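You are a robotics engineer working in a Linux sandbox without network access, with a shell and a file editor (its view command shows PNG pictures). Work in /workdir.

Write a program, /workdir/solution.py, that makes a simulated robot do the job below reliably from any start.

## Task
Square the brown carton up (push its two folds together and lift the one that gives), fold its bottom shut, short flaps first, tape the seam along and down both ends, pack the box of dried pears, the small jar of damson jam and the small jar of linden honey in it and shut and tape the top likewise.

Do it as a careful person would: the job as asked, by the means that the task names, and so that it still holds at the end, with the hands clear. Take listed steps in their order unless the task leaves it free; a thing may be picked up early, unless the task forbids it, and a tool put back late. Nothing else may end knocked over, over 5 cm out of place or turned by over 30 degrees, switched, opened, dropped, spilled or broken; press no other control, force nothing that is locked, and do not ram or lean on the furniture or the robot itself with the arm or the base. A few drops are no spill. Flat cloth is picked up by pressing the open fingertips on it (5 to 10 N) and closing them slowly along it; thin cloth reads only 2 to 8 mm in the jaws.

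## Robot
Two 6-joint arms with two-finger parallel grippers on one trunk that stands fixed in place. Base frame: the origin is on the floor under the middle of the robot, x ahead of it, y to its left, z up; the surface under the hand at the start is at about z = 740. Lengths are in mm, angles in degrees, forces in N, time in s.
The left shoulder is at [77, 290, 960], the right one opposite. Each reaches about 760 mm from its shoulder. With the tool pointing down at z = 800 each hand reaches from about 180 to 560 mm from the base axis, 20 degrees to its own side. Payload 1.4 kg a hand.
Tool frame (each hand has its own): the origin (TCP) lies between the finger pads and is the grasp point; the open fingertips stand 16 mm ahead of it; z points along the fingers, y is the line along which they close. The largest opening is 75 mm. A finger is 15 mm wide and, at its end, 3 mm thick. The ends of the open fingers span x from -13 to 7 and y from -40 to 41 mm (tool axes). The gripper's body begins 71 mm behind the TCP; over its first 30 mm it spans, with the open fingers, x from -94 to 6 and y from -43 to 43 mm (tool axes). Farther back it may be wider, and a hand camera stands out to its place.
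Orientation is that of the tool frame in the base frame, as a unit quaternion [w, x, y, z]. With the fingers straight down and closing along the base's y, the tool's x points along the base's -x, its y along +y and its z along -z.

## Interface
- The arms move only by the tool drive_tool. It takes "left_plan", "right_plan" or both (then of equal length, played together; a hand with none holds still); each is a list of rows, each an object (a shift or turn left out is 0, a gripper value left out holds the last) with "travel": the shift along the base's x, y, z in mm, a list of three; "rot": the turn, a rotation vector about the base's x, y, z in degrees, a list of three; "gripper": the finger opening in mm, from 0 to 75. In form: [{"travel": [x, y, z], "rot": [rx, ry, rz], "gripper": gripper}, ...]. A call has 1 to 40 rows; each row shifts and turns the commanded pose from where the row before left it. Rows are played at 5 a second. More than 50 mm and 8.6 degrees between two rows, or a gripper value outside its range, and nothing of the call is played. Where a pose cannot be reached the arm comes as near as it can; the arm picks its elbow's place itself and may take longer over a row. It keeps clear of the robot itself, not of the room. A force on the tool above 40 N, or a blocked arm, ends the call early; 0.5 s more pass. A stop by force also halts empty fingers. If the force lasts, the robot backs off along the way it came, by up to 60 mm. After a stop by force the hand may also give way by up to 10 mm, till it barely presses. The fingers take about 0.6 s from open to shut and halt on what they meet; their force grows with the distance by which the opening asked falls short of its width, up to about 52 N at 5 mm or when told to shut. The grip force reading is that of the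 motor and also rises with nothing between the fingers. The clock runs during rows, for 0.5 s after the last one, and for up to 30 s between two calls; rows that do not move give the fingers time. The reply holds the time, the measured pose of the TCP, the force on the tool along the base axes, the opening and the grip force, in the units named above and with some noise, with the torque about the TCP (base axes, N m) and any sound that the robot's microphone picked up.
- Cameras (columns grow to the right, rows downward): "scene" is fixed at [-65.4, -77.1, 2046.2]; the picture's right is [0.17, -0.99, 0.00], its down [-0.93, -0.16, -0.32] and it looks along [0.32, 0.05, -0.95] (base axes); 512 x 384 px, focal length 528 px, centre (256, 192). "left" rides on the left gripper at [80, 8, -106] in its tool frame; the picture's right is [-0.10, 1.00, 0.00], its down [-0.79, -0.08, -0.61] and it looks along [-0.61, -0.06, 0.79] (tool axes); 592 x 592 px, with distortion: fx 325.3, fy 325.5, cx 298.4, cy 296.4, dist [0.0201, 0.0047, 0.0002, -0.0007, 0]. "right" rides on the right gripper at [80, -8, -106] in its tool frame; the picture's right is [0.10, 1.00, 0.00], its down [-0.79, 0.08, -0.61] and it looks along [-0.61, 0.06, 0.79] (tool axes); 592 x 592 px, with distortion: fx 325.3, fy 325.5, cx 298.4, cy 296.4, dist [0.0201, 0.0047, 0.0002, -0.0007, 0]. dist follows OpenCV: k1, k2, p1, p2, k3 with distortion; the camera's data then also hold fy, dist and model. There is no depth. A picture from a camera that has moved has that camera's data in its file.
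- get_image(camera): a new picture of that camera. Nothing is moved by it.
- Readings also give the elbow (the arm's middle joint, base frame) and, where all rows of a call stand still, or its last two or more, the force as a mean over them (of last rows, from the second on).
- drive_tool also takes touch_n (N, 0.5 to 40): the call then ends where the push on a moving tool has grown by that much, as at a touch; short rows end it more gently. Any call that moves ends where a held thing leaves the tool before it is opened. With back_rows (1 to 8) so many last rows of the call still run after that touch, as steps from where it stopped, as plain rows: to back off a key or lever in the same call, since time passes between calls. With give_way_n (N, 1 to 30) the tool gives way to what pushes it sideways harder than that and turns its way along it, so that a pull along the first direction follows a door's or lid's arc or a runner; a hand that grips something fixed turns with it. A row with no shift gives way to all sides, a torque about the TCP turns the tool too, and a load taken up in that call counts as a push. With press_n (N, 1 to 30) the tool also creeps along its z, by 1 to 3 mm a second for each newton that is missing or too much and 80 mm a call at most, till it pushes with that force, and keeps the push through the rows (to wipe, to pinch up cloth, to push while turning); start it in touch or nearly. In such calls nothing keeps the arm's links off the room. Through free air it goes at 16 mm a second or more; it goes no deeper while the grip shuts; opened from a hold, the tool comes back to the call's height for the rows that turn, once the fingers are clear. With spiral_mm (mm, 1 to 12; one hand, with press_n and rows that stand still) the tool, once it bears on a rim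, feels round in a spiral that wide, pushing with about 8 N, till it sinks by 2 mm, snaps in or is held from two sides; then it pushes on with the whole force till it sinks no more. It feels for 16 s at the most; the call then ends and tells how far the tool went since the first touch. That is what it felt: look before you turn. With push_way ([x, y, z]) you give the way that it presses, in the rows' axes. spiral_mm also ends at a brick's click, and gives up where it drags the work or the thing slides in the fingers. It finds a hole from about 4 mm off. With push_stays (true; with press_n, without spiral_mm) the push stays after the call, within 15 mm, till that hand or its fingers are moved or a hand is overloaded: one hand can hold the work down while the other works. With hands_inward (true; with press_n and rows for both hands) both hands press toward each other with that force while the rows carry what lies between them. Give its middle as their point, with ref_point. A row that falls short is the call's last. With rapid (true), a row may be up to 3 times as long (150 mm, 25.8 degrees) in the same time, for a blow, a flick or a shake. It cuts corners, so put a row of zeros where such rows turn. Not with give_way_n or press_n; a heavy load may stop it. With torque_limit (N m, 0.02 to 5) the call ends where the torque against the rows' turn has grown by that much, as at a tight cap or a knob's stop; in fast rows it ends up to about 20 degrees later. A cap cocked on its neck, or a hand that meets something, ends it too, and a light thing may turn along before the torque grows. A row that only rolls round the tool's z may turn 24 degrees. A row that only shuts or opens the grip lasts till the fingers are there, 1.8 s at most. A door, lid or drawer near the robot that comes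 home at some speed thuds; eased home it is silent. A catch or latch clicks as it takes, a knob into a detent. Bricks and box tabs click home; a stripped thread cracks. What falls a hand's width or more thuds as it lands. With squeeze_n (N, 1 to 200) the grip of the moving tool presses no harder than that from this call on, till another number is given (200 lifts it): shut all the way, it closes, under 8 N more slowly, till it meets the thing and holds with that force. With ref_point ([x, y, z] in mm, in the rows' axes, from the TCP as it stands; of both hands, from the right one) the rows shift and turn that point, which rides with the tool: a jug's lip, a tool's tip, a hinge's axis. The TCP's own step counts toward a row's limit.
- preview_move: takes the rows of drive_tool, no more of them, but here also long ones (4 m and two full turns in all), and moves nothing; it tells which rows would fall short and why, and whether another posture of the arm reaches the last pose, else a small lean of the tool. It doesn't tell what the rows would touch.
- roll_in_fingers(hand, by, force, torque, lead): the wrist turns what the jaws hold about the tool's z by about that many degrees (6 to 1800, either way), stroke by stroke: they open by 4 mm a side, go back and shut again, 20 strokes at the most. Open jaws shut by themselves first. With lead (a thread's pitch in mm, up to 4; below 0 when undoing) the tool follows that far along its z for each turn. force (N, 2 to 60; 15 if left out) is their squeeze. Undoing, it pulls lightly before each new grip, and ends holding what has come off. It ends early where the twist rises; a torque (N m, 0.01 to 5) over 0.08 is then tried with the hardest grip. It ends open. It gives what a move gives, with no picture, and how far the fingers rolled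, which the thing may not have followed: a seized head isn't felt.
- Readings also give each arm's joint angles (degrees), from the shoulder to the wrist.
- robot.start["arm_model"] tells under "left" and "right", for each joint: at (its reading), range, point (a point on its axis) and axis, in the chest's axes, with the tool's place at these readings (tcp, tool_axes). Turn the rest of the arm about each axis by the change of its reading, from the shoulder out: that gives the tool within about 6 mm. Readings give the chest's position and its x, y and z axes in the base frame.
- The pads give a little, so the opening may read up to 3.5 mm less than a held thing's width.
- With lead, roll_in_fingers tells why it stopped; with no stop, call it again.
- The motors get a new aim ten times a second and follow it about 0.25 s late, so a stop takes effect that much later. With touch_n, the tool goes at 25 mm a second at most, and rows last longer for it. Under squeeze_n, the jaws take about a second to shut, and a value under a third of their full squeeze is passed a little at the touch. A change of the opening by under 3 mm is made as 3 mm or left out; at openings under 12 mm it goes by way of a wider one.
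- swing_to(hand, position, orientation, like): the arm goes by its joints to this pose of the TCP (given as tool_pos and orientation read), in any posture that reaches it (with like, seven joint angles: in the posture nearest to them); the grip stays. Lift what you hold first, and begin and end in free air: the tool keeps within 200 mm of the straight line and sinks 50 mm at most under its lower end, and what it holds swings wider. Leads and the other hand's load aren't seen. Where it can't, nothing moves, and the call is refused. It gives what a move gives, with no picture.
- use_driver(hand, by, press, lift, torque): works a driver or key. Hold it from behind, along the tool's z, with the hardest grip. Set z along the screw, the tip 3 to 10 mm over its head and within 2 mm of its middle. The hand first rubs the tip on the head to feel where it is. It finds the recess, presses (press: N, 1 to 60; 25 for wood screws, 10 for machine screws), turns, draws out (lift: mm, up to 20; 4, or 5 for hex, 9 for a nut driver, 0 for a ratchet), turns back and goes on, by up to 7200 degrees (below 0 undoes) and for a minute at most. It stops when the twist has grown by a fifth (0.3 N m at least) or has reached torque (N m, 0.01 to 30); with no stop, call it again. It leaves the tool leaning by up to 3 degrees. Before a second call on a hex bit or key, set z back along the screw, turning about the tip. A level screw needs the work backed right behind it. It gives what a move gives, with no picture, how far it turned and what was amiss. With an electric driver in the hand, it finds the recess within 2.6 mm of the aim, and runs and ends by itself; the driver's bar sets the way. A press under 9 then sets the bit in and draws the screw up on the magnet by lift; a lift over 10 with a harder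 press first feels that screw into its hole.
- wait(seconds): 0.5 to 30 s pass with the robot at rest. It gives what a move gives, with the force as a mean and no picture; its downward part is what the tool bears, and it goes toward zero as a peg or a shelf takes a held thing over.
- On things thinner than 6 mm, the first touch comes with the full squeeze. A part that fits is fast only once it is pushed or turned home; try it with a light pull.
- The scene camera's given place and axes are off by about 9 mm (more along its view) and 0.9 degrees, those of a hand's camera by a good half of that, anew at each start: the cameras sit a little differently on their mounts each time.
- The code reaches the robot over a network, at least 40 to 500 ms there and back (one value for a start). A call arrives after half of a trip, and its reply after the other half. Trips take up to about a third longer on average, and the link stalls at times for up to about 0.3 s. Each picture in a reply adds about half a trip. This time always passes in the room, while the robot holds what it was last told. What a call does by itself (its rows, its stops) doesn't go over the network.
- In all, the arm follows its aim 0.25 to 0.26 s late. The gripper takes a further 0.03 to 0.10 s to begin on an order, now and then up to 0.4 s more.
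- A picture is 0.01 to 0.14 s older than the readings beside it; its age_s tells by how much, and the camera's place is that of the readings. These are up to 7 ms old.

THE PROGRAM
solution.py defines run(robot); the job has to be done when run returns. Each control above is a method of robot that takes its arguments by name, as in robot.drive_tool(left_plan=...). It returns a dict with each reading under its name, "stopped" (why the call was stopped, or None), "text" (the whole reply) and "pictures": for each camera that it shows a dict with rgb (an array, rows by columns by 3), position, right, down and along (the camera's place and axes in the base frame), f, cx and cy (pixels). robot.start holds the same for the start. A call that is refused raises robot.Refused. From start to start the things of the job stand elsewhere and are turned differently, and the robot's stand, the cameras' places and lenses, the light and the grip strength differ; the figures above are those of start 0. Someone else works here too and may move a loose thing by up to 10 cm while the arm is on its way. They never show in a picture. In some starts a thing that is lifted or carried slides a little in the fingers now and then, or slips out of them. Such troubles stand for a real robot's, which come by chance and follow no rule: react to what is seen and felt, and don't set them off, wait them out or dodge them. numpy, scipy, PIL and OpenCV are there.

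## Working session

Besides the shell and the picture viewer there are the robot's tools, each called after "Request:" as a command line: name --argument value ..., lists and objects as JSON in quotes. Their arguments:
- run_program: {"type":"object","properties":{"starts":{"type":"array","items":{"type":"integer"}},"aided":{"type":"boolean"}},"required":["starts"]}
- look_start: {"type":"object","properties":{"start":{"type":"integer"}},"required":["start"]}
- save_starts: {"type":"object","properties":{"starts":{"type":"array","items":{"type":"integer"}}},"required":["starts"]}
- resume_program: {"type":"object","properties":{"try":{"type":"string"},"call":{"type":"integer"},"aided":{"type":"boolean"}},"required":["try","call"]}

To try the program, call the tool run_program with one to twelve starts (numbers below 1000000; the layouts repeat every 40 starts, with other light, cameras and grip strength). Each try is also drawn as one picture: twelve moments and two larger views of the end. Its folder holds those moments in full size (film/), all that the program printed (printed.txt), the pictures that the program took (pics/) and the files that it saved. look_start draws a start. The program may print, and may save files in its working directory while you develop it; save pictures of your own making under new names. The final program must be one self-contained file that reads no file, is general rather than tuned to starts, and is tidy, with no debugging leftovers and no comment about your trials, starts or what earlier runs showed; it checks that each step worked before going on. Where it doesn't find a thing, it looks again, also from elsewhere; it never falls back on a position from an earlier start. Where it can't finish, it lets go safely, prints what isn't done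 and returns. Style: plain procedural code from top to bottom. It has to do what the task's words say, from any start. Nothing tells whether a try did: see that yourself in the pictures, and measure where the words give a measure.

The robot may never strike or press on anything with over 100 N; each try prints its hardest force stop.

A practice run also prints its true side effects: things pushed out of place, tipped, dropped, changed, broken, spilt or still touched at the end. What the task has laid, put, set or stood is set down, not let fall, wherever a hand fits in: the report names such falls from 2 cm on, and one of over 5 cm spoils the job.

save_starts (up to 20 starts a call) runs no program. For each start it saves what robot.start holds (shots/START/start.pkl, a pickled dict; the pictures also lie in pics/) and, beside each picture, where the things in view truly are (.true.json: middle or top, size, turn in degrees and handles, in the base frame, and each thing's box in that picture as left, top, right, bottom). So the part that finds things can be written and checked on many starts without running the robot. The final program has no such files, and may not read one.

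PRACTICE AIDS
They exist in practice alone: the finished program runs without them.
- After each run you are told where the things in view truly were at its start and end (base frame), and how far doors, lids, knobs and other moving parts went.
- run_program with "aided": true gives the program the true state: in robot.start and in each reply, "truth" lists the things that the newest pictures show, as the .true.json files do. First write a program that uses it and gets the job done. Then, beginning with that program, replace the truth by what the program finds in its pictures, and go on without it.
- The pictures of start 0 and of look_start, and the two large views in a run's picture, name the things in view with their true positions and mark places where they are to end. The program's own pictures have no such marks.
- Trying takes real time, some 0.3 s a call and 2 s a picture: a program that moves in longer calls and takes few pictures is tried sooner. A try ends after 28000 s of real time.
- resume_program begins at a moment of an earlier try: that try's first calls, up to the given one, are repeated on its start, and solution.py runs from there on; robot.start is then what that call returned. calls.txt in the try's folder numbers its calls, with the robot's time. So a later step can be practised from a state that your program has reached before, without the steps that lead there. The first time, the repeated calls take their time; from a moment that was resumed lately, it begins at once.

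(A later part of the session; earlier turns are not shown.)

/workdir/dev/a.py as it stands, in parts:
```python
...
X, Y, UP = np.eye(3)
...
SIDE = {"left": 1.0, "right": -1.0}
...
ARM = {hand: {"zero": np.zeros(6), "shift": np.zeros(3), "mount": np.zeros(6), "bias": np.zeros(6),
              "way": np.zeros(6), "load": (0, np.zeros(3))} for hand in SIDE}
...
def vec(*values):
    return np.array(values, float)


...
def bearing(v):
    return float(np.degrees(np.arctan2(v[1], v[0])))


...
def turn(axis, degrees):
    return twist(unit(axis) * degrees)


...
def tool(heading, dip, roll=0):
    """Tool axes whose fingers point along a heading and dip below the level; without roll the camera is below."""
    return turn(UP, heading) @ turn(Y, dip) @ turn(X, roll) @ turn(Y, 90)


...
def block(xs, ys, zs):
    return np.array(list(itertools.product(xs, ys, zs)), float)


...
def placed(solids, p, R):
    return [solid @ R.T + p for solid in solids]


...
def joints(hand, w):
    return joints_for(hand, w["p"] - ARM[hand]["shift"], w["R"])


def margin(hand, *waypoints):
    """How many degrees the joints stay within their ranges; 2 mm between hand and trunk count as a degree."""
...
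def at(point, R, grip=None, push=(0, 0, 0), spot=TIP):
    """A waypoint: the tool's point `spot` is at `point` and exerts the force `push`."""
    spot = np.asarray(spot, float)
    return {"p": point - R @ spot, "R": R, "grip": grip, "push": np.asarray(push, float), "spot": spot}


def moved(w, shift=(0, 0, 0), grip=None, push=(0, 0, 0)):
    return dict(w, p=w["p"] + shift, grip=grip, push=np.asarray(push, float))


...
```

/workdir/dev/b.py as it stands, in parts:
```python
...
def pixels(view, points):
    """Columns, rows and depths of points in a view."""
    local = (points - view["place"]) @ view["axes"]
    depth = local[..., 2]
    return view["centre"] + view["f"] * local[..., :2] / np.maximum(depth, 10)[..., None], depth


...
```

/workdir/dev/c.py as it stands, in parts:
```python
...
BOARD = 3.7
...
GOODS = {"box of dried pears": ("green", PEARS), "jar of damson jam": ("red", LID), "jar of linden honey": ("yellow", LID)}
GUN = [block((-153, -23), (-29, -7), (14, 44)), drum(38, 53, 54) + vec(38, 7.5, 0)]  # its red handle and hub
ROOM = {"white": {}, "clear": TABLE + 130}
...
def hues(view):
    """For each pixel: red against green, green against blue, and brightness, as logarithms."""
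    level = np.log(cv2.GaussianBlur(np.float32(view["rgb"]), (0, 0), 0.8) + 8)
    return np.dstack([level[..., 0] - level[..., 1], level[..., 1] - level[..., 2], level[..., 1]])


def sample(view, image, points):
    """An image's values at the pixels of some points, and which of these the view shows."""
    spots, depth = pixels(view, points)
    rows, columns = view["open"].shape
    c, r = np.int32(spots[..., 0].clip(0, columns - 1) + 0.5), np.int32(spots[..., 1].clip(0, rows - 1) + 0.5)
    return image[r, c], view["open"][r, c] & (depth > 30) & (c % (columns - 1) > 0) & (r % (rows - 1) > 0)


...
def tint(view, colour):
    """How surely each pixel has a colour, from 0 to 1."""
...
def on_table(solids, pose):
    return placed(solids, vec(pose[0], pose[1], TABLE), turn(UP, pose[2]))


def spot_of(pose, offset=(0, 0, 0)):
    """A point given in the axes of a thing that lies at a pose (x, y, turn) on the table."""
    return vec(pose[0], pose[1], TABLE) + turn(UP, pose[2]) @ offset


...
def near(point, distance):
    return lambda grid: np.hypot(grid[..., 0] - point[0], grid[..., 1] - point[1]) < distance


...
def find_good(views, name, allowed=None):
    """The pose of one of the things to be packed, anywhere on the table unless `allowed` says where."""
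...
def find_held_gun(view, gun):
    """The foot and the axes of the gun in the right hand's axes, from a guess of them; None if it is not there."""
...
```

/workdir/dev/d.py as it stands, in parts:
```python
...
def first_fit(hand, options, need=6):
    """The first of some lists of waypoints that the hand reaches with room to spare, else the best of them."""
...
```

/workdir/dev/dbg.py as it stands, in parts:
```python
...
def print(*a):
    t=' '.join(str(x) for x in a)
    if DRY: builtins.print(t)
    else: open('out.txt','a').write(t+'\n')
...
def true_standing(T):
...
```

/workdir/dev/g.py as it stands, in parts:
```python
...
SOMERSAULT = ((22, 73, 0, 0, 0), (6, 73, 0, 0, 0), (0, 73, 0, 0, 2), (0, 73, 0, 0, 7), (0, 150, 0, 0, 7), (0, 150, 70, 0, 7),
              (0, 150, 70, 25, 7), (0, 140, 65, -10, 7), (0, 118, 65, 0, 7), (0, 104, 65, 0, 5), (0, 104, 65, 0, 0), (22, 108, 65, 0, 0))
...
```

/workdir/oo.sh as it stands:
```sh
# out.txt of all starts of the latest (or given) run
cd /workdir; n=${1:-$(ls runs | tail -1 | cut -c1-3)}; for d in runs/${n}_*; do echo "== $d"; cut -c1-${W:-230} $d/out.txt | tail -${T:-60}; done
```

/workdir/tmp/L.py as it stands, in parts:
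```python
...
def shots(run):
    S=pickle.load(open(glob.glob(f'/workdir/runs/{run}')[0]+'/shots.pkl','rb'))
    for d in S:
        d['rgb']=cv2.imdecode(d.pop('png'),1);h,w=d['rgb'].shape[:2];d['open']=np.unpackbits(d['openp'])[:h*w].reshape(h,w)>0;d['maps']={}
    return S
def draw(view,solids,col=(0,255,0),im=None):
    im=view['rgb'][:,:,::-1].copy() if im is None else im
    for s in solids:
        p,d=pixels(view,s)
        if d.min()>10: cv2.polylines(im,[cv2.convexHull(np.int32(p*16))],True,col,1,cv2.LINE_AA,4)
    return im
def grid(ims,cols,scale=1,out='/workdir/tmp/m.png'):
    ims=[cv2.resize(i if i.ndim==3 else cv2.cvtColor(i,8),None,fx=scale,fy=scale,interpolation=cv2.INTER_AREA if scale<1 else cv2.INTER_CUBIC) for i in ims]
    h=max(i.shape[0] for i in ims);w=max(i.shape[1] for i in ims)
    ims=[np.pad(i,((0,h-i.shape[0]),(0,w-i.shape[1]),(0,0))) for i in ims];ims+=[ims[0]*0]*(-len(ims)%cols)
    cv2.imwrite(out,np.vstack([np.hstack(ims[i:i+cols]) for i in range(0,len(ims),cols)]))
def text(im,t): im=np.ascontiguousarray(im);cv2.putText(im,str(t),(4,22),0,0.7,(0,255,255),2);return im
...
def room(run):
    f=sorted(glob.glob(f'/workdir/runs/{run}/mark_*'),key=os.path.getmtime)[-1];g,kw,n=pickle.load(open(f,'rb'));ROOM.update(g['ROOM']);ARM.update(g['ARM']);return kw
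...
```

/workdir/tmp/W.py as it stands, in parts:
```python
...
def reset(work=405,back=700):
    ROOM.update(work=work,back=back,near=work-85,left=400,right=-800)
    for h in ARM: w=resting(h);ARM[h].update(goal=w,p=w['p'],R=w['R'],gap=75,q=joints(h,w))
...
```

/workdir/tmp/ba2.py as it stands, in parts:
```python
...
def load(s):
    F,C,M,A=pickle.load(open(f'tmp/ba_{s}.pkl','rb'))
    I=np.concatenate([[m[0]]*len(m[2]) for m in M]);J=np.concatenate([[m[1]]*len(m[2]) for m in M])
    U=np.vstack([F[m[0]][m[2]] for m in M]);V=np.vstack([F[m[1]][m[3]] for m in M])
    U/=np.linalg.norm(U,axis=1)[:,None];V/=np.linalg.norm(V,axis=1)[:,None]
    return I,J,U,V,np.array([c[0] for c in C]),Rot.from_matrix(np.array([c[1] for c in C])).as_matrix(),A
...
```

```bash
cd /workdir && T=110 W=165 ./oo.sh
```

```text
== runs/075_start4
resumed 061_start4/mark_u4.pkl
221 shorts L e-2,3,1 F0,-1,5 g72 R e4,-3,3 F0,-1,8 g0 C[367, -110, 861] y-54 t90 lb112 rb106 lw87
227 rolled L e-1,1,-3 F2,1,7 g4 R e1,-1,0 F-1,1,1 g0 C[367, -112, 861] y-52 t90 Kb48 lb93 rb94 lw87
231 beside L e-2,1,-2 F0,2,7 g4 R e-2,-2,0 F-2,-1,-1 g0 C[367, -112, 861] y-52 t90 Kb49 lb94 rb94 lw87
233 push 6 9 2 L e-3,0,-2 F-1,1,4 g4 R e3,1,-1 F-4,-4,-3 g0 C[367, -112, 861] y-52 t90 Kb41 fb3 lb91 rb88 lw87
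234 push 23 13 1.5 L e-2,0,-2 F0,1,2 g4 R e-7,-6,-2 F-1,-3,2 g0 C[370, -112, 861] y-52 t90 Kb41 fb6 lb91 rb88 lw87
235 push 27 18 3.3 L e-1,0,-1 F2,1,2 g4 R e-7,-6,-2 F-3,-3,4 g0 C[371, -111, 861] y-51 t90 Kb41 fb10 lb91 rb88 lw87
236 push 32 23 5.1 L e-1,1,-1 F3,2,3 g3 R e-9,-6,-4 F-4,-4,6 g0 C[371, -111, 861] y-51 t90 Kb40 fb14 lb91 rb88 lw87
237 push 37 31 7.0 L e0,1,-1 F4,2,3 g3 R e-6,-4,-4 F-4,-5,6 g0 C[372, -111, 861] y-51 t90 Kb40 fb22 lb91 rb88 lw87
238 push 45 46 8.1 L e0,1,-1 F4,3,3 g3 R e-3,-2,-5 F-4,-4,5 g0 C[372, -111, 861] y-51 t90 Kb40 fb37 lb91 rb88 lw87
239 push 60 63 8.0 L e0,1,-1 F2,2,4 g3 R e-1,-1,-5 F1,-2,6 g0 C[372, -111, 861] y-51 t90 Kb40 fb56 lb91 rb88 lw87
241 push 44 42 2 L e-2,-2,-2 F1,1,2 g3 R e-1,-3,-2 F-1,-1,4 g0 C[369, -113, 861] y-52 t90 Kb40 fb36 lb91 rb88 lw87
242 push 56 53 2.4 L e-2,-2,-1 F1,0,2 g3 R e-2,-4,0 F2,-1,4 g0 C[369, -113, 861] y-52 t90 Kb40 fb46 lb91 rb88 lw87
243 push 67 62 3.0 L e-2,-1,-2 F1,1,2 g3 R e-2,-3,3 F1,-1,5 g0 C[369, -113, 861] y-52 t90 Kb40 fb55 lb91 rb88 lw87
244 push 76 73 4.0 L e-2,-1,-2 F1,0,2 g3 R e0,-2,2 F2,0,6 g0 C[369, -113, 861] y-52 t90 Kb40 fb65 lb91 rb88 lw87
245 push 87 83 4.7 L e-1,-1,-1 F1,1,2 g3 R e3,0,2 F2,0,7 g0 C[370, -113, 861] y-52 t90 Kb40 fb77 lb91 rb88 lw87
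246 right shut L e0,0,-1 F0,0,3 g3 R e3,-1,-2 F4,2,9 g0 C[369, -113, 861] y-52 t90 Kb40 fb90 lb91 rb90 lw87
247 out L e0,0,0 F0,0,2 g0 R e2,-2,-2 F3,2,9 g0 C[368, -115, 861] y-51 t90 Kb26 fb90 lb90 rb90 ft3 lw87
248 push 34 35 2 L e0,1,-5 F6,0,0 g0 R e2,-1,-1 F1,0,10 g0 C[368, -114, 861] y-51 t90 Kb31 fb90 lb90 rb90 ft3 lw87
249 push 49 41 1.7 L e8,4,1 F5,1,2 g0 R e2,-1,-1 F2,0,8 g0 C[368, -115, 861] y-51 t90 Kb37 fb90 lb90 rb90 ft3 lw87
250 push 55 48 3.3 L e8,2,1 F6,1,4 g0 R e2,-1,-1 F0,0,7 g0 C[368, -115, 861] y-51 t90 Kb44 fb90 lb90 rb90 ft3 lw87
251 push 62 53 4.7 L e10,4,2 F5,1,4 g0 R e2,-1,-1 F1,0,10 g0 C[368, -115, 861] y-51 t90 Kb49 fb90 lb90 rb90 ft3 lw87
252 push 67 57 6.7 L e11,5,2 F6,2,7 g0 R e1,-2,-2 F0,0,8 g0 C[368, -115, 861] y-51 t90 Kb55 fb90 lb90 rb90 ft3 lw87
253 push 71 64 8.6 L e9,3,1 F4,1,6 g0 R e1,-1,-2 F0,0,9 g0 C[368, -115, 861] y-51 t90 Kb61 fb90 lb90 rb90 ft3 lw87
254 push 78 90 10.0 L e-5,1,-11 F-1,0,8 g0 R e1,-1,-2 F1,1,6 g0 C[368, -115, 861] y-51 t90 Kb90 fb90 lb90 rb90 ft3 lw87
255 left shut L e-1,-2,1 F0,0,10 g0 R e2,-1,-2 F2,1,7 g0 C[368, -114, 861] y-51 t90 Kb90 fb90 lb90 rb90 ft2 lw87
seen [430.6 -69.7 -49.1] 87 [54.3 97.9 54.6 94.6] true [428. -71. -50.] 87.6656211985833 [52.9 88.6 52.3 88.6] False
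MARK w call 262 t=535 C[371, -115, 861] y-50 t90 Kb52 fb52 lb88 rb88 lw87
295 gun [203.7  26.6   4.8] [205.4  -2.2] L e5,1,9 F1,0,0 g74 R e0,-2,1 F0,-1,4 g22 C[371, -115, 861] y-50 t90 Kb52 fb52 lb88 rb88 lw87
298 gun [203.9  25.7  -4.5] [201.    0.1] L e6,1,9 F1,0,-1 g74 R e-4,3,0 F3,-2,-2 g22 C[371, -115, 861] y-50 t90 Kb52 fb52 lb88 rb88 lw87
MARK x call 299 t=602 C[371, -115, 861] y-50 t90 Kb52 fb52 lb88 rb88 lw87
301 held L e0,1,0 F0,1,17 g54 R e-2,0,-1 F3,-1,-4 g22 C[371, -115, 861] y-50 t90 Kb88 fb90 lb90 rb90 lw87
303 r [123.2  -0.9 -43.9] L e1,1,0 F-2,3,17 g54 R e4,-6,0 F6,-4,-4 g22 C[371, -115, 861] y-50 t90 Kb88 fb90 lb90 rb90 lw87
   ! 304 heard: rip
304 r [123.5   0.2 -43.5] L e1,1,0 F-3,3,17 g54 R e5,-6,1 F7,-5,-4 g22 C[371, -115, 861] y-50 t90 Kb88 fb90 lb90 rb90 lw87
   ! 305 heard: rip
305 r [122.6   0.3 -11.3] L e1,1,0 F-3,4,17 g54 R e5,-5,-3 F4,-5,-7 g22 C[371, -115, 861] y-50 t90 Kb88 fb90 lb90 rb90 lw87
306 r [121.8  -0.6 -10.2] L e1,2,0 F1,0,17 g54 R e1,-3,-2 F-4,0,-5 g22 C[371, -115, 861] y-50 t90 Kb88 fb90 lb90 rb90 lw87
307 r [124.9   1.4  11.9] L e1,2,0 F0,1,18 g54 R e3,-1,0 F0,-1,-6 g22 C[371, -115, 861] y-50 t90 Kb88 fb90 lb90 rb90 lw87
308 r [107.7  -0.3  23.3] L e1,2,0 F0,0,16 g54 R e0,0,-1 F4,-1,-4 g22 C[371, -115, 861] y-50 t90 Kb88 fb90 lb90 rb90 lw87
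309 r [92.6 -0.1 22.9] L e1,2,0 F0,1,17 g54 R e-1,1,-1 F4,-1,-4 g22 C[371, -115, 861] y-50 t90 Kb88 fb90 lb90 rb90 lw87
310 r [91.6 -1.  14.2] L e1,2,0 F1,1,15 g54 R e-1,0,-2 F2,-1,-1 g22 C[371, -115, 861] y-50 t90 Kb88 fb90 lb90 rb90 lw87
   ! 311 heard: rip
311 r [92.3 -1.3 13.5] L e1,2,-1 F1,0,16 g54 R e-1,-1,-2 F2,-1,2 g22 C[370, -115, 861] y-50 t90 Kb89 fb90 lb90 rb90 lw87
   ! 312 heard: rip, rip
312 r [27.9 -1.3 14.3] L e0,1,0 F-1,2,16 g54 R e-1,-1,-2 F3,0,1 g22 C[370, -115, 861] y-50 t90 Kb89 fb90 lb90 rb90 lw87
314 gun [204.2  26.4  -0.6] [204.8  -4.8] L e-5,4,-2 F1,1,18 g0 R e-1,0,-2 F4,0,2 g22 C[370, -115, 861] y-50 t90 Kb89 fb90 lb90 rb90 lw87
   ! 315 heard: rip
315 r [ 6.9 12.3 22. ] L e-5,3,-2 F-2,1,20 g0 R e-1,19,6 F0,1,4 g22 C[371, -115, 861] y-50 t90 Kb89 fb90 lb90 rb90 lw87
   ! 316 heard: rip
316 r [-4.2  9.8 23. ] L e-5,3,-2 F-2,0,20 g0 R e5,10,7 F2,0,4 g22 C[371, -115, 861] y-50 t90 Kb89 fb90 lb90 rb90 lw87
   ! 317 heard: rip, rip
317 r [-89.5   2.9  24. ] L e-5,3,-2 F0,1,19 g0 R e2,2,8 F1,-3,1 g22 C[370, -115, 861] y-50 t90 Kb89 fb90 lb90 rb90 lw87
318 r [-88.    0.8  23.2] L e-6,3,-2 F0,1,20 g0 R e3,-2,3 F0,0,-7 g22 C[371, -115, 861] y-50 t90 Kb89 fb90 lb90 rb90 lw87
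319 r [-105.5    0.7   28.2] L e-6,4,-3 F1,1,20 g0 R e2,-1,3 F-1,-4,-3 g22 C[371, -115, 861] y-50 t90 Kb89 fb90 lb90 rb90 lw87
320 r [-121.8   -1.    12. ] L e-6,3,-3 F0,0,20 g0 R e1,-3,2 F1,-3,-3 g22 C[371, -115, 861] y-50 t90 Kb89 fb90 lb90 rb90 lw87
321 r [-121.5   -1.6   -6.4] L e-6,3,-3 F0,1,20 g0 R e1,-4,3 F1,1,-2 g22 C[371, -115, 861] y-50 t90 Kb89 fb90 lb90 rb90 lw87
322 r [-118.3    3.6   -8.2] L e-7,5,-4 F1,0,19 g0 R e1,4,1 F-2,5,-6 g22 C[371, -115, 861] y-50 t90 Kb89 fb90 lb90 rb90 lw87
   ! 323 heard: rip
323 r [-118.7    4.5   -8. ] L e-6,5,-4 F3,-1,19 g0 R e2,5,1 F-3,6,-6 g22 C[371, -115, 861] y-50 t90 Kb89 fb90 lb90 rb90 lw87
   ! 324 heard: rip
324 r [-119.3    2.9  -46.5] L e-6,5,-4 F3,-2,20 g0 R e0,4,-4 F-3,4,-2 g22 C[371, -115, 861] y-50 t90 Kb89 fb90 lb90 rb90 lw87
325 r [-120.6   -0.1  -46.3] L e-6,3,-2 F-2,2,18 g0 R e1,-1,-4 F0,-3,-2 g22 C[371, -115, 861] y-50 t90 Kb89 fb90 lb89 rb89 lw87
   ! 326 heard: snap
327 gun [197.2  28.8  30.3] [206.5  -5.6] L e-6,3,-2 F-2,1,18 g0 R e-1,3,-4 F0,5,-5 g22 C[371, -115, 861] y-50 t90 Kb89 fb90 lb89 rb89 lw87
338 {'name': 'red tape gun', 'centre': [447.0, -450.0, 769.0], 'size': [307.0, 125.0, 58.0], 'yaw': 60.0, 'tilt': 0, 'foot_top_z': [740.0, 798.0], 'handles': [[415.0
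seen [430.5 -70.8 -48.7] 86 [84.4 94.1 92.7 88.5] true [428. -72. -50.] 87.6656211985833 [90.3 89.9 89.7 89.9] False
MARK y call 343 t=699 C[371, -116, 861] y-50 t90 Kb89 fb90 lb89 rb89 lw87
run line 1500 main line 1564 turn_over line 1401 travel line 735 over_to line 729 raised line 722 first_fit line 714 Trouble('the right hand finds no way to its work
END call 350 t=719 cpu=5
```

```bash
cd /workdir/tmp; cat > t29.py <<'E'
from L import *
room('075*');S=shots('075*');print([(s['n'],s['camera'][0],s['by'][-1]) for s in S])
ims=[]
for s in S:
    if s['by'][-1]=='check_gun' and s['n']>300:
        ARM.update(s['arm']);g=pickle.load(open('../runs/075_start4/mark_x.pkl','rb'))[0]['ROOM']['held'];h=find_held_gun(s,g);a=ARM['right']
        ims.append(text(draw(s,placed(placed(GUN,*h),a['p'],a['R'])),s['n']));ims.append(np.uint8(255*tint(s,'red')*s['open']))
ims+=[text(draw(s,[]),s['n']) for s in S if 338<s['n']<344]
grid(ims,3,0.8)
E
python3 t29.py; grep -h heard ../runs/069_start4/out.txt | tr -d '\n'; grep " r \[" ../runs/069_start4/out.txt | cut -c1-28 | tr '\n' ' '
```

```text
[(260, 'l', 'look'), (261, 'r', 'look'), (266, 'r', 'pick'), (284, 'r', 'look'), (289, 'r', 'pick'), (295, 'r', 'check_gun'), (298, 'r', 'check_gun'), (314, 'r', 'check_gun'), (327, 'r', 'check_gun'), (341, 'l', 'look'), (342, 'r', 'look'), (349, 'l', 'look'), (350, 'r', 'look')]
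   ! 303 heard: rip   ! 304 heard: rip   ! 310 heard: rip   ! 311 heard: rip, rip   ! 314 heard: rip   ! 315 heard: rip, rip   ! 316 heard: rip, rip   ! 322 heard: rip   ! 323 heard: rip   ! 328 the right forearm leant on something, up to 7 N | heard: snap302 r [117.5  -1.8 -43.4] L  303 r [117.8  -1.6 -44.6] L  304 r [116.9  -0.9 -12.6] L  305 r [116.3  -0.2  -7.6] L  306 r [124.3   0.7  14.2] L  307 r [107.8  -0.6  24.4] L  308 r [95.2 -0.  25. ] L e0, 309 r [92.3 -5.  13.8] L e0, 310 r [92.4 -4.7 12.2] L e0, 311 r [22.7 -3.4 13.2] L e0, 314 r [ 6.  10.7 21.3] L e-5 315 r [-28.8   0.8  21.9] L  316 r [-90.3   0.8  24. ] L  317 r [-90.6  -0.6  23.6] L  318 r [-108.3   -0.8   24.4] 319 r [-123.9   -1.2    8.5] 320 r [-123.    -3.3   -9.8] 321 r [-116.4   -2.8  -11.3] 322 r [-116.6   -0.8  -12.1] 323 r [-116.9    1.   -46.5] 324 r [-120.9   -2.   -44.9] 
```

View /workdir/tmp/m.png

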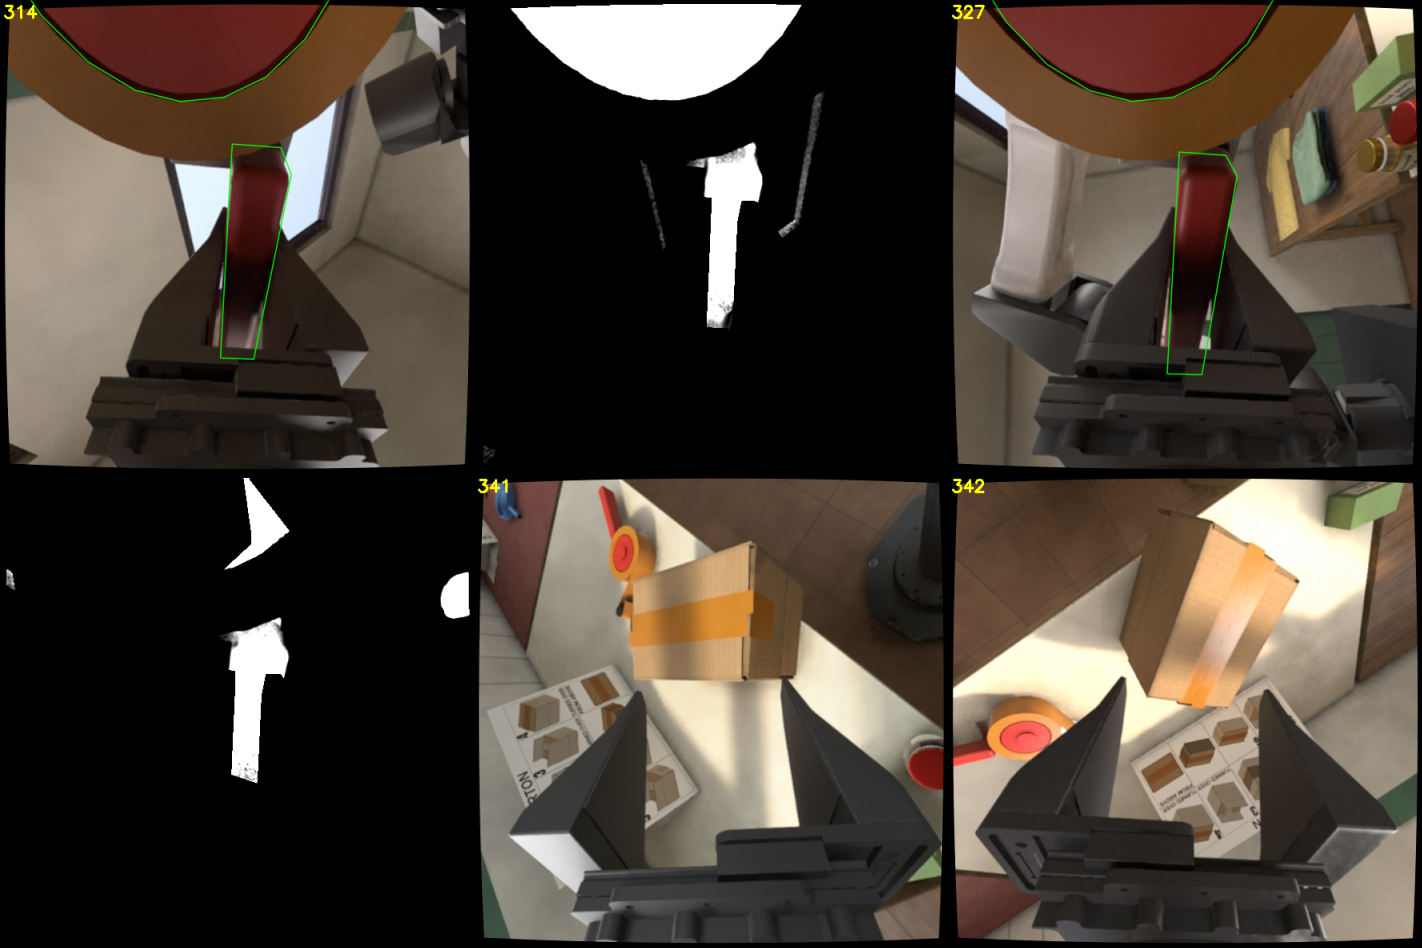

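```bash
cd /workdir/tmp && cat > t29.py <<'E'
from W import *
room('075*');S=shots('075*');ims=[]
for r,S in(('075',S),('069',shots('069*'))):
  for s in S:
    if s['by'][-1]=='look' and s['n']>335:
        p=true_standing(s['truth'])[0];u,v=np.meshgrid(np.arange(-120,120,.4),np.arange(45,-45,-.4));P=np.dstack([u,v,0*u+175])@turn(UP,p[2]).T+spot_of(p)
        m=np.float32(pixels(s,P)[0]);ims.append(text(cv2.remap(s['rgb'][:,:,::-1].copy(),m,None,cv2.INTER_CUBIC),r+' %d'%s['n']))
grid(ims,2)
reset(ROOM['work'],ROOM['back']);room('075*');print(ROOM['work'])
for psi in(-89,-95,-101):
  pose=vec(421,-60,psi)
  for hand,s in SIDE.items():
    inward = s * turn(UP, pose[2]) @ X
    def options():
        for aside, dip in sorted(itertools.product(range(0, 31, 6), range(8, 29, 4)), key=length):
            path = [at(spot_of(pose, height * UP) - (104 + away) * inward, tool(bearing(inward) + s * aside, dip, s * (roll - 85) + rub), 0, force * inward) for away, height, roll, rub, force in SOMERSAULT]
            path[0]['k']=aside,dip
            if min(map(hand_room, path)) > 8: yield path
    P=first_fit(hand,options(),9);print(psi,hand,P[0]['k'],round(margin(hand,*P)),joints(hand,P[0]),joints(hand,moved(P[0],138*UP)),round(margin(hand,moved(P[0],138*UP))))
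E
python3 t29.py
```

```text
425.0
-89 left (24, 16) 16 [  9.9  45.4 138.7 -67.5  38.   63.4] [  9.9  12.4 137.9 -33.7  38.   63.4] 35
-89 right (6, 16) 9 [-11.1  58.7  85.9  55.7  17.1 -26.1] [-11.1  42.6  80.7  77.   17.1 -26.1] 8
-95 left (0, 28) 25 [10.4 48.6 95.5 25.9 28.5  6.4] [10.4 34.  85.7 50.2 28.5  6.4] 25
-95 right (0, 16) 9 [-11.4  56.8  90.3  54.2  17.2 -27.1] [-11.4  40.   85.2  75.9  17.2 -27.1] 9
-101 left (12, 24) 23 [  9.3  47.8 102.    8.4  26.   19. ] [ 9.3 31.  94.2 33.  26.  19. ] 23
-101 right (0, 16) 9 [-12.4  48.5 107.3  29.1  16.1 -10. ] [-12.4  29.2 101.9  53.7  16.1 -10. ] 9
```

View /workdir/tmp/m.png

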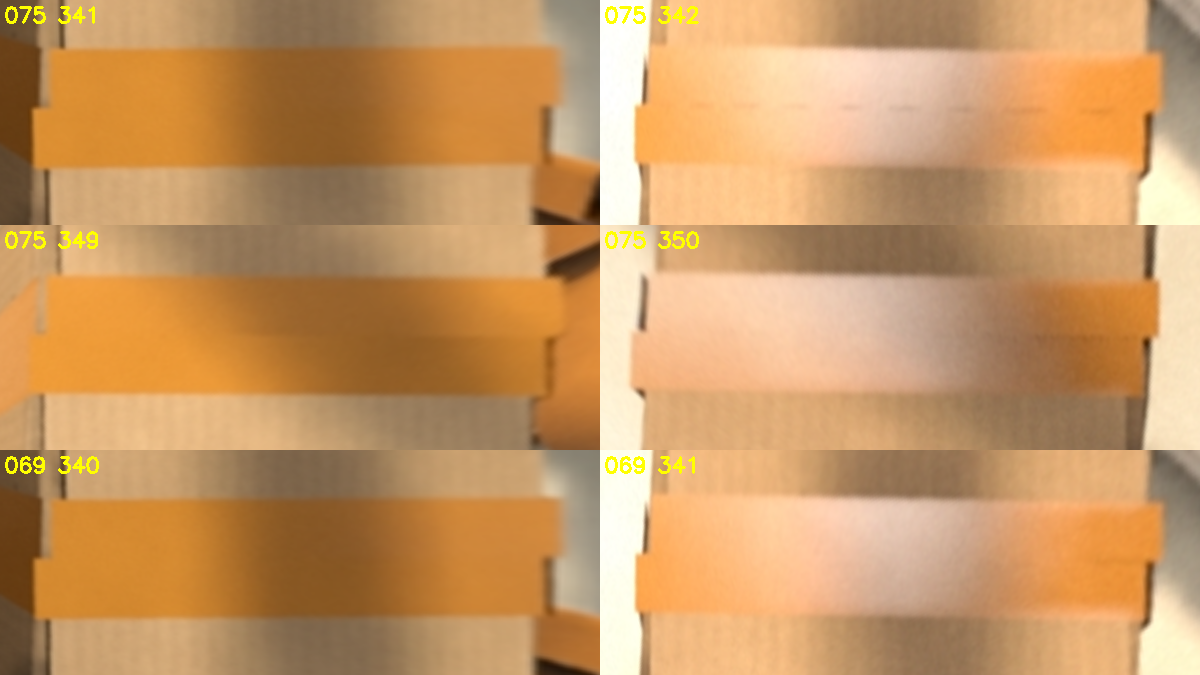

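```bash
cd /workdir/tmp && cat > t30.py <<'E'
from W import *
room('075*')
for h in ARM: ARM[h]['zero']=np.zeros(6)
def best(pose,hand):
    s=SIDE[hand];inward = s * turn(UP, pose[2]) @ X;o=[]
    for aside,dip in itertools.product(range(-12, 31, 6), (16,22,28)):
        path = [at(spot_of(pose, height * UP) - (104 + away) * inward, tool(bearing(inward) + s * aside, dip, s * (roll - 85) + rub), 0) for away, height, roll, rub in ((22,211,0,0),(22,73,0,0),(0,73,0,0),(0,150,70,25),(0,140,65,-10),(22,104,65,0),(22,260,65,0))]
        if min(map(hand_room, path)) > 8: o.append((round(margin(hand,*path)),aside,dip))
    return max(o) if o else (-99,0,0)
for work in(385,425):
  for y in(-70,-40):
    for psi in(-84,-90,-96,-102,-108):
        print(work,y,psi,[best(vec(work,y,psi),h) for h in ARM])
E
python3 t30.py; grep flip ../runs/071_start4/out.txt | cut -c1-150
```

```text
385 -70 -84 [(35, 6, 28), (28, 30, 28)]
385 -70 -90 [(35, 12, 28), (30, 30, 28)]
385 -70 -96 [(37, 24, 28), (28, 18, 28)]
385 -70 -102 [(39, 30, 28), (26, 6, 28)]
385 -70 -108 [(27, 12, 28), (24, -6, 28)]
385 -40 -84 [(32, 6, 28), (30, 30, 28)]
385 -40 -90 [(33, 18, 28), (31, 30, 28)]
385 -40 -96 [(36, 24, 28), (28, 18, 28)]
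385 -40 -102 [(-99, 0, 0), (27, 6, 28)]
385 -40 -108 [(-99, 0, 0), (26, -6, 28)]
425 -70 -84 [(39, 12, 28), (28, 30, 28)]
425 -70 -90 [(40, 24, 28), (31, 30, 28)]
425 -70 -96 [(43, 30, 28), (34, 30, 28)]
425 -70 -102 [(31, 18, 28), (31, 24, 28)]
425 -70 -108 [(34, 30, 28), (31, 12, 28)]
425 -40 -84 [(35, 18, 28), (30, 30, 28)]
425 -40 -90 [(34, 30, 28), (34, 30, 28)]
425 -40 -96 [(-99, 0, 0), (34, 24, 28)]
425 -40 -102 [(-99, 0, 0), (34, 18, 28)]
425 -40 -108 [(-57, -12, 28), (31, 12, 28)]
356 flip 1 L e0,-1,4 F3,1,0 g0 R e-4,1,3 F2,-2,-2 g0 C[355, -51, 861] y-93 t90 Kb89 fb90 lb89 rb89 lw87
357 flip 2 L e-2,-2,2 F4,2,-1 g0 R e-2,3,4 F2,-5,0 g0 C[355, -54, 861] y-93 t90 Kb89 fb90 lb89 rb89 lw87
358 flip 3 L e-1,-3,2 F2,5,-2 g0 R e-3,4,3 F3,-8,-1 g0 C[354, -55, 861] y-92 t90 Kb89 fb90 lb89 rb89 lw87
359 flip 4 L e-1,-3,-4 F1,5,-2 g0 R e-2,5,5 F-1,-6,-2 g0 C[347, -51, 945] y-91 t85 Kb89 fb90 lb89 rb89 lw87
360 flip 5 L e-1,-8,2 F5,3,0 g0 R e-5,7,3 F1,-4,0 g0 C[513, -85, 819] y-96 t90 Kb89 fb90 lb89 rb89 lt14 lw87
361 flip 6 L e-2,-10,4 F4,3,0 g0 R e-5,8,5 F-2,-1,0 g0 C[510, -88, 819] y-97 t90 Kb89 fb90 lb89 rb89 lt15 lw87
362 flip 7 L e0,-11,15 F-3,2,1 g0 R e-7,8,6 F2,-4,-2 g0 C[513, -81, 814] y-97 t91 Kb89 fb90 lb89 rb89 lt13 lw87
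363 flip 8 L e-2,-9,12 F1,6,3 g0 R e-3,9,8 F-1,-5,1 g0 C[518, -68, 799] y-96 t90 Kb89 fb90 lb89 rb89 lt17 rt6 lw87
364 flip 9 L e1,-9,12 F0,8,4 g0 R e-7,8,7 F0,-6,2 g0 C[517, -67, 794] y-97 t90 Kb89 fb90 lb89 rb89 lt18 rt9 lw87
365 flip 10 L e4,-2,2 F0,1,2 g0 R e-6,5,6 F-3,1,3 g0 C[517, -67, 793] y-97 t90 Kb89 fb90 lb89 rb89 lt7 rt4 lw87
366 flip 11 L e1,-1,-2 F-1,0,-2 g0 R e1,2,3 F-2,3,0 g0 C[518, -67, 792] y-97 t90 Kb89 fb90 lb89 rb89 lt5 lw87
```

```bash
cd /workdir/tmp && cp -r ../dev ../dev_bak075 && cat > t31.py <<'E'
from L import *
for r,h in(('075',171),('071',171),('073',105)):
  room(r+'*')
  for s in shots(r+'*'):
    if s['by'][-2]=='look_standing':
        p,c,f,up=true_standing(s['truth'])
        P=on_table([block(range(-88,89,25),(-45,-12,12,45),(h+BOARD,))],p)[0].reshape(8,4,3);v,sh=sample(s,hues(s),P)
        d=np.einsum('ijk,j->ik',v,[-.5,.5,.5,-.5]);print(r,s['n'],up,f[0],(100*np.hypot(d[:,0],d[:,1])*sh.all(1)).astype(int),(100*(d[:,0]+d[:,1])).astype(int))
E
python3 t31.py; cat > t32.py <<'E'
from L import *
room('072*');ims=[]
for s in shots('072*'):
    if s['by'][-1]=='pack':
        o=[];im=draw(s,[])
        for n in GOODS:
            t=s['truth'][n if 'box' in n else 'small '+n]
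            if t['centre'][1]<150 and t['centre'][2]<800:
                f=find_good([s],n,near(t['centre'],45));o.append(None if f is None else f[:2]-t['centre'][:2])
                if f is not None: im=draw(s,on_table(GOODS[n][1],f),im=im)
        print(s['n'],o);ims.append(text(im,s['n']))
grid(ims,6,0.45)
E
python3 t32.py
```

```text
075 260 False 52.9 [ 0  1  1 11  5  0  3  4] [ 0  1  0 13 -5  0 -3 -4]
075 261 False 52.9 [ 0  6  6 15 10  4  3  2] [  0  -8  -9 -22 -12  -5  -4  -2]
075 341 False 90.3 [66 64 61 56 52 49 50 47] [83 81 79 73 69 66 65 63]
075 342 False 90.3 [20  1 14 19 16  6 33 51] [ 26   0 -19 -24 -20   3  45  66]
075 349 False 90.3 [62 63 61 55 50 49 56 62] [79 81 78 72 66 65 73 80]
075 350 False 90.3 [ 8 12 15 19 18  8 24 59] [ -8 -14 -19 -24 -24  -5  34  76]
071 350 False 90.3 [60 62 60 54 49 50 56 63] [77 78 77 71 65 66 73 81]
071 351 False 90.3 [17 19 20 21 20  9 23 58] [-24 -27 -29 -27 -26  -8  32  75]
071 369 True 0.2 [ 0  3  6  1  0  0 10  1] [ 0 -4 -7  2 33  8 15  1]
071 370 True 0.2 [0 0 0 0 1 2 1 1] [ 26   0 -23   1   1   3   0   2]
071 381 True -1.0 [ 0  5  2  1  2 10  0  0] [ 17   7   3   1   3  14  14 -15]
071 382 True -1.0 [0 0 0 4 4 6 5 2] [-41 -22   7   5  -5  -9  -6  -4]
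073 547 True 47.8 [ 1  2  1 18 10  1  1  2] [ -1   3  -1 -14 -15  -1   0   0]
073 548 True 47.8 [ 3 17 15 22 15 13 11  1] [ -4 -23 -21 -29 -21 -17 -15  -1]
392 []
404 [array([ 45.1, -33.3])]
421 [array([-62.5, -20.4])]
432 [array([-2.8, -2.6]), None]
449 [array([10.2, 59.5]), None]
465 [array([2.3, 5.5]), array([3.5, 7.1]), array([11.1, 20.3])]
```

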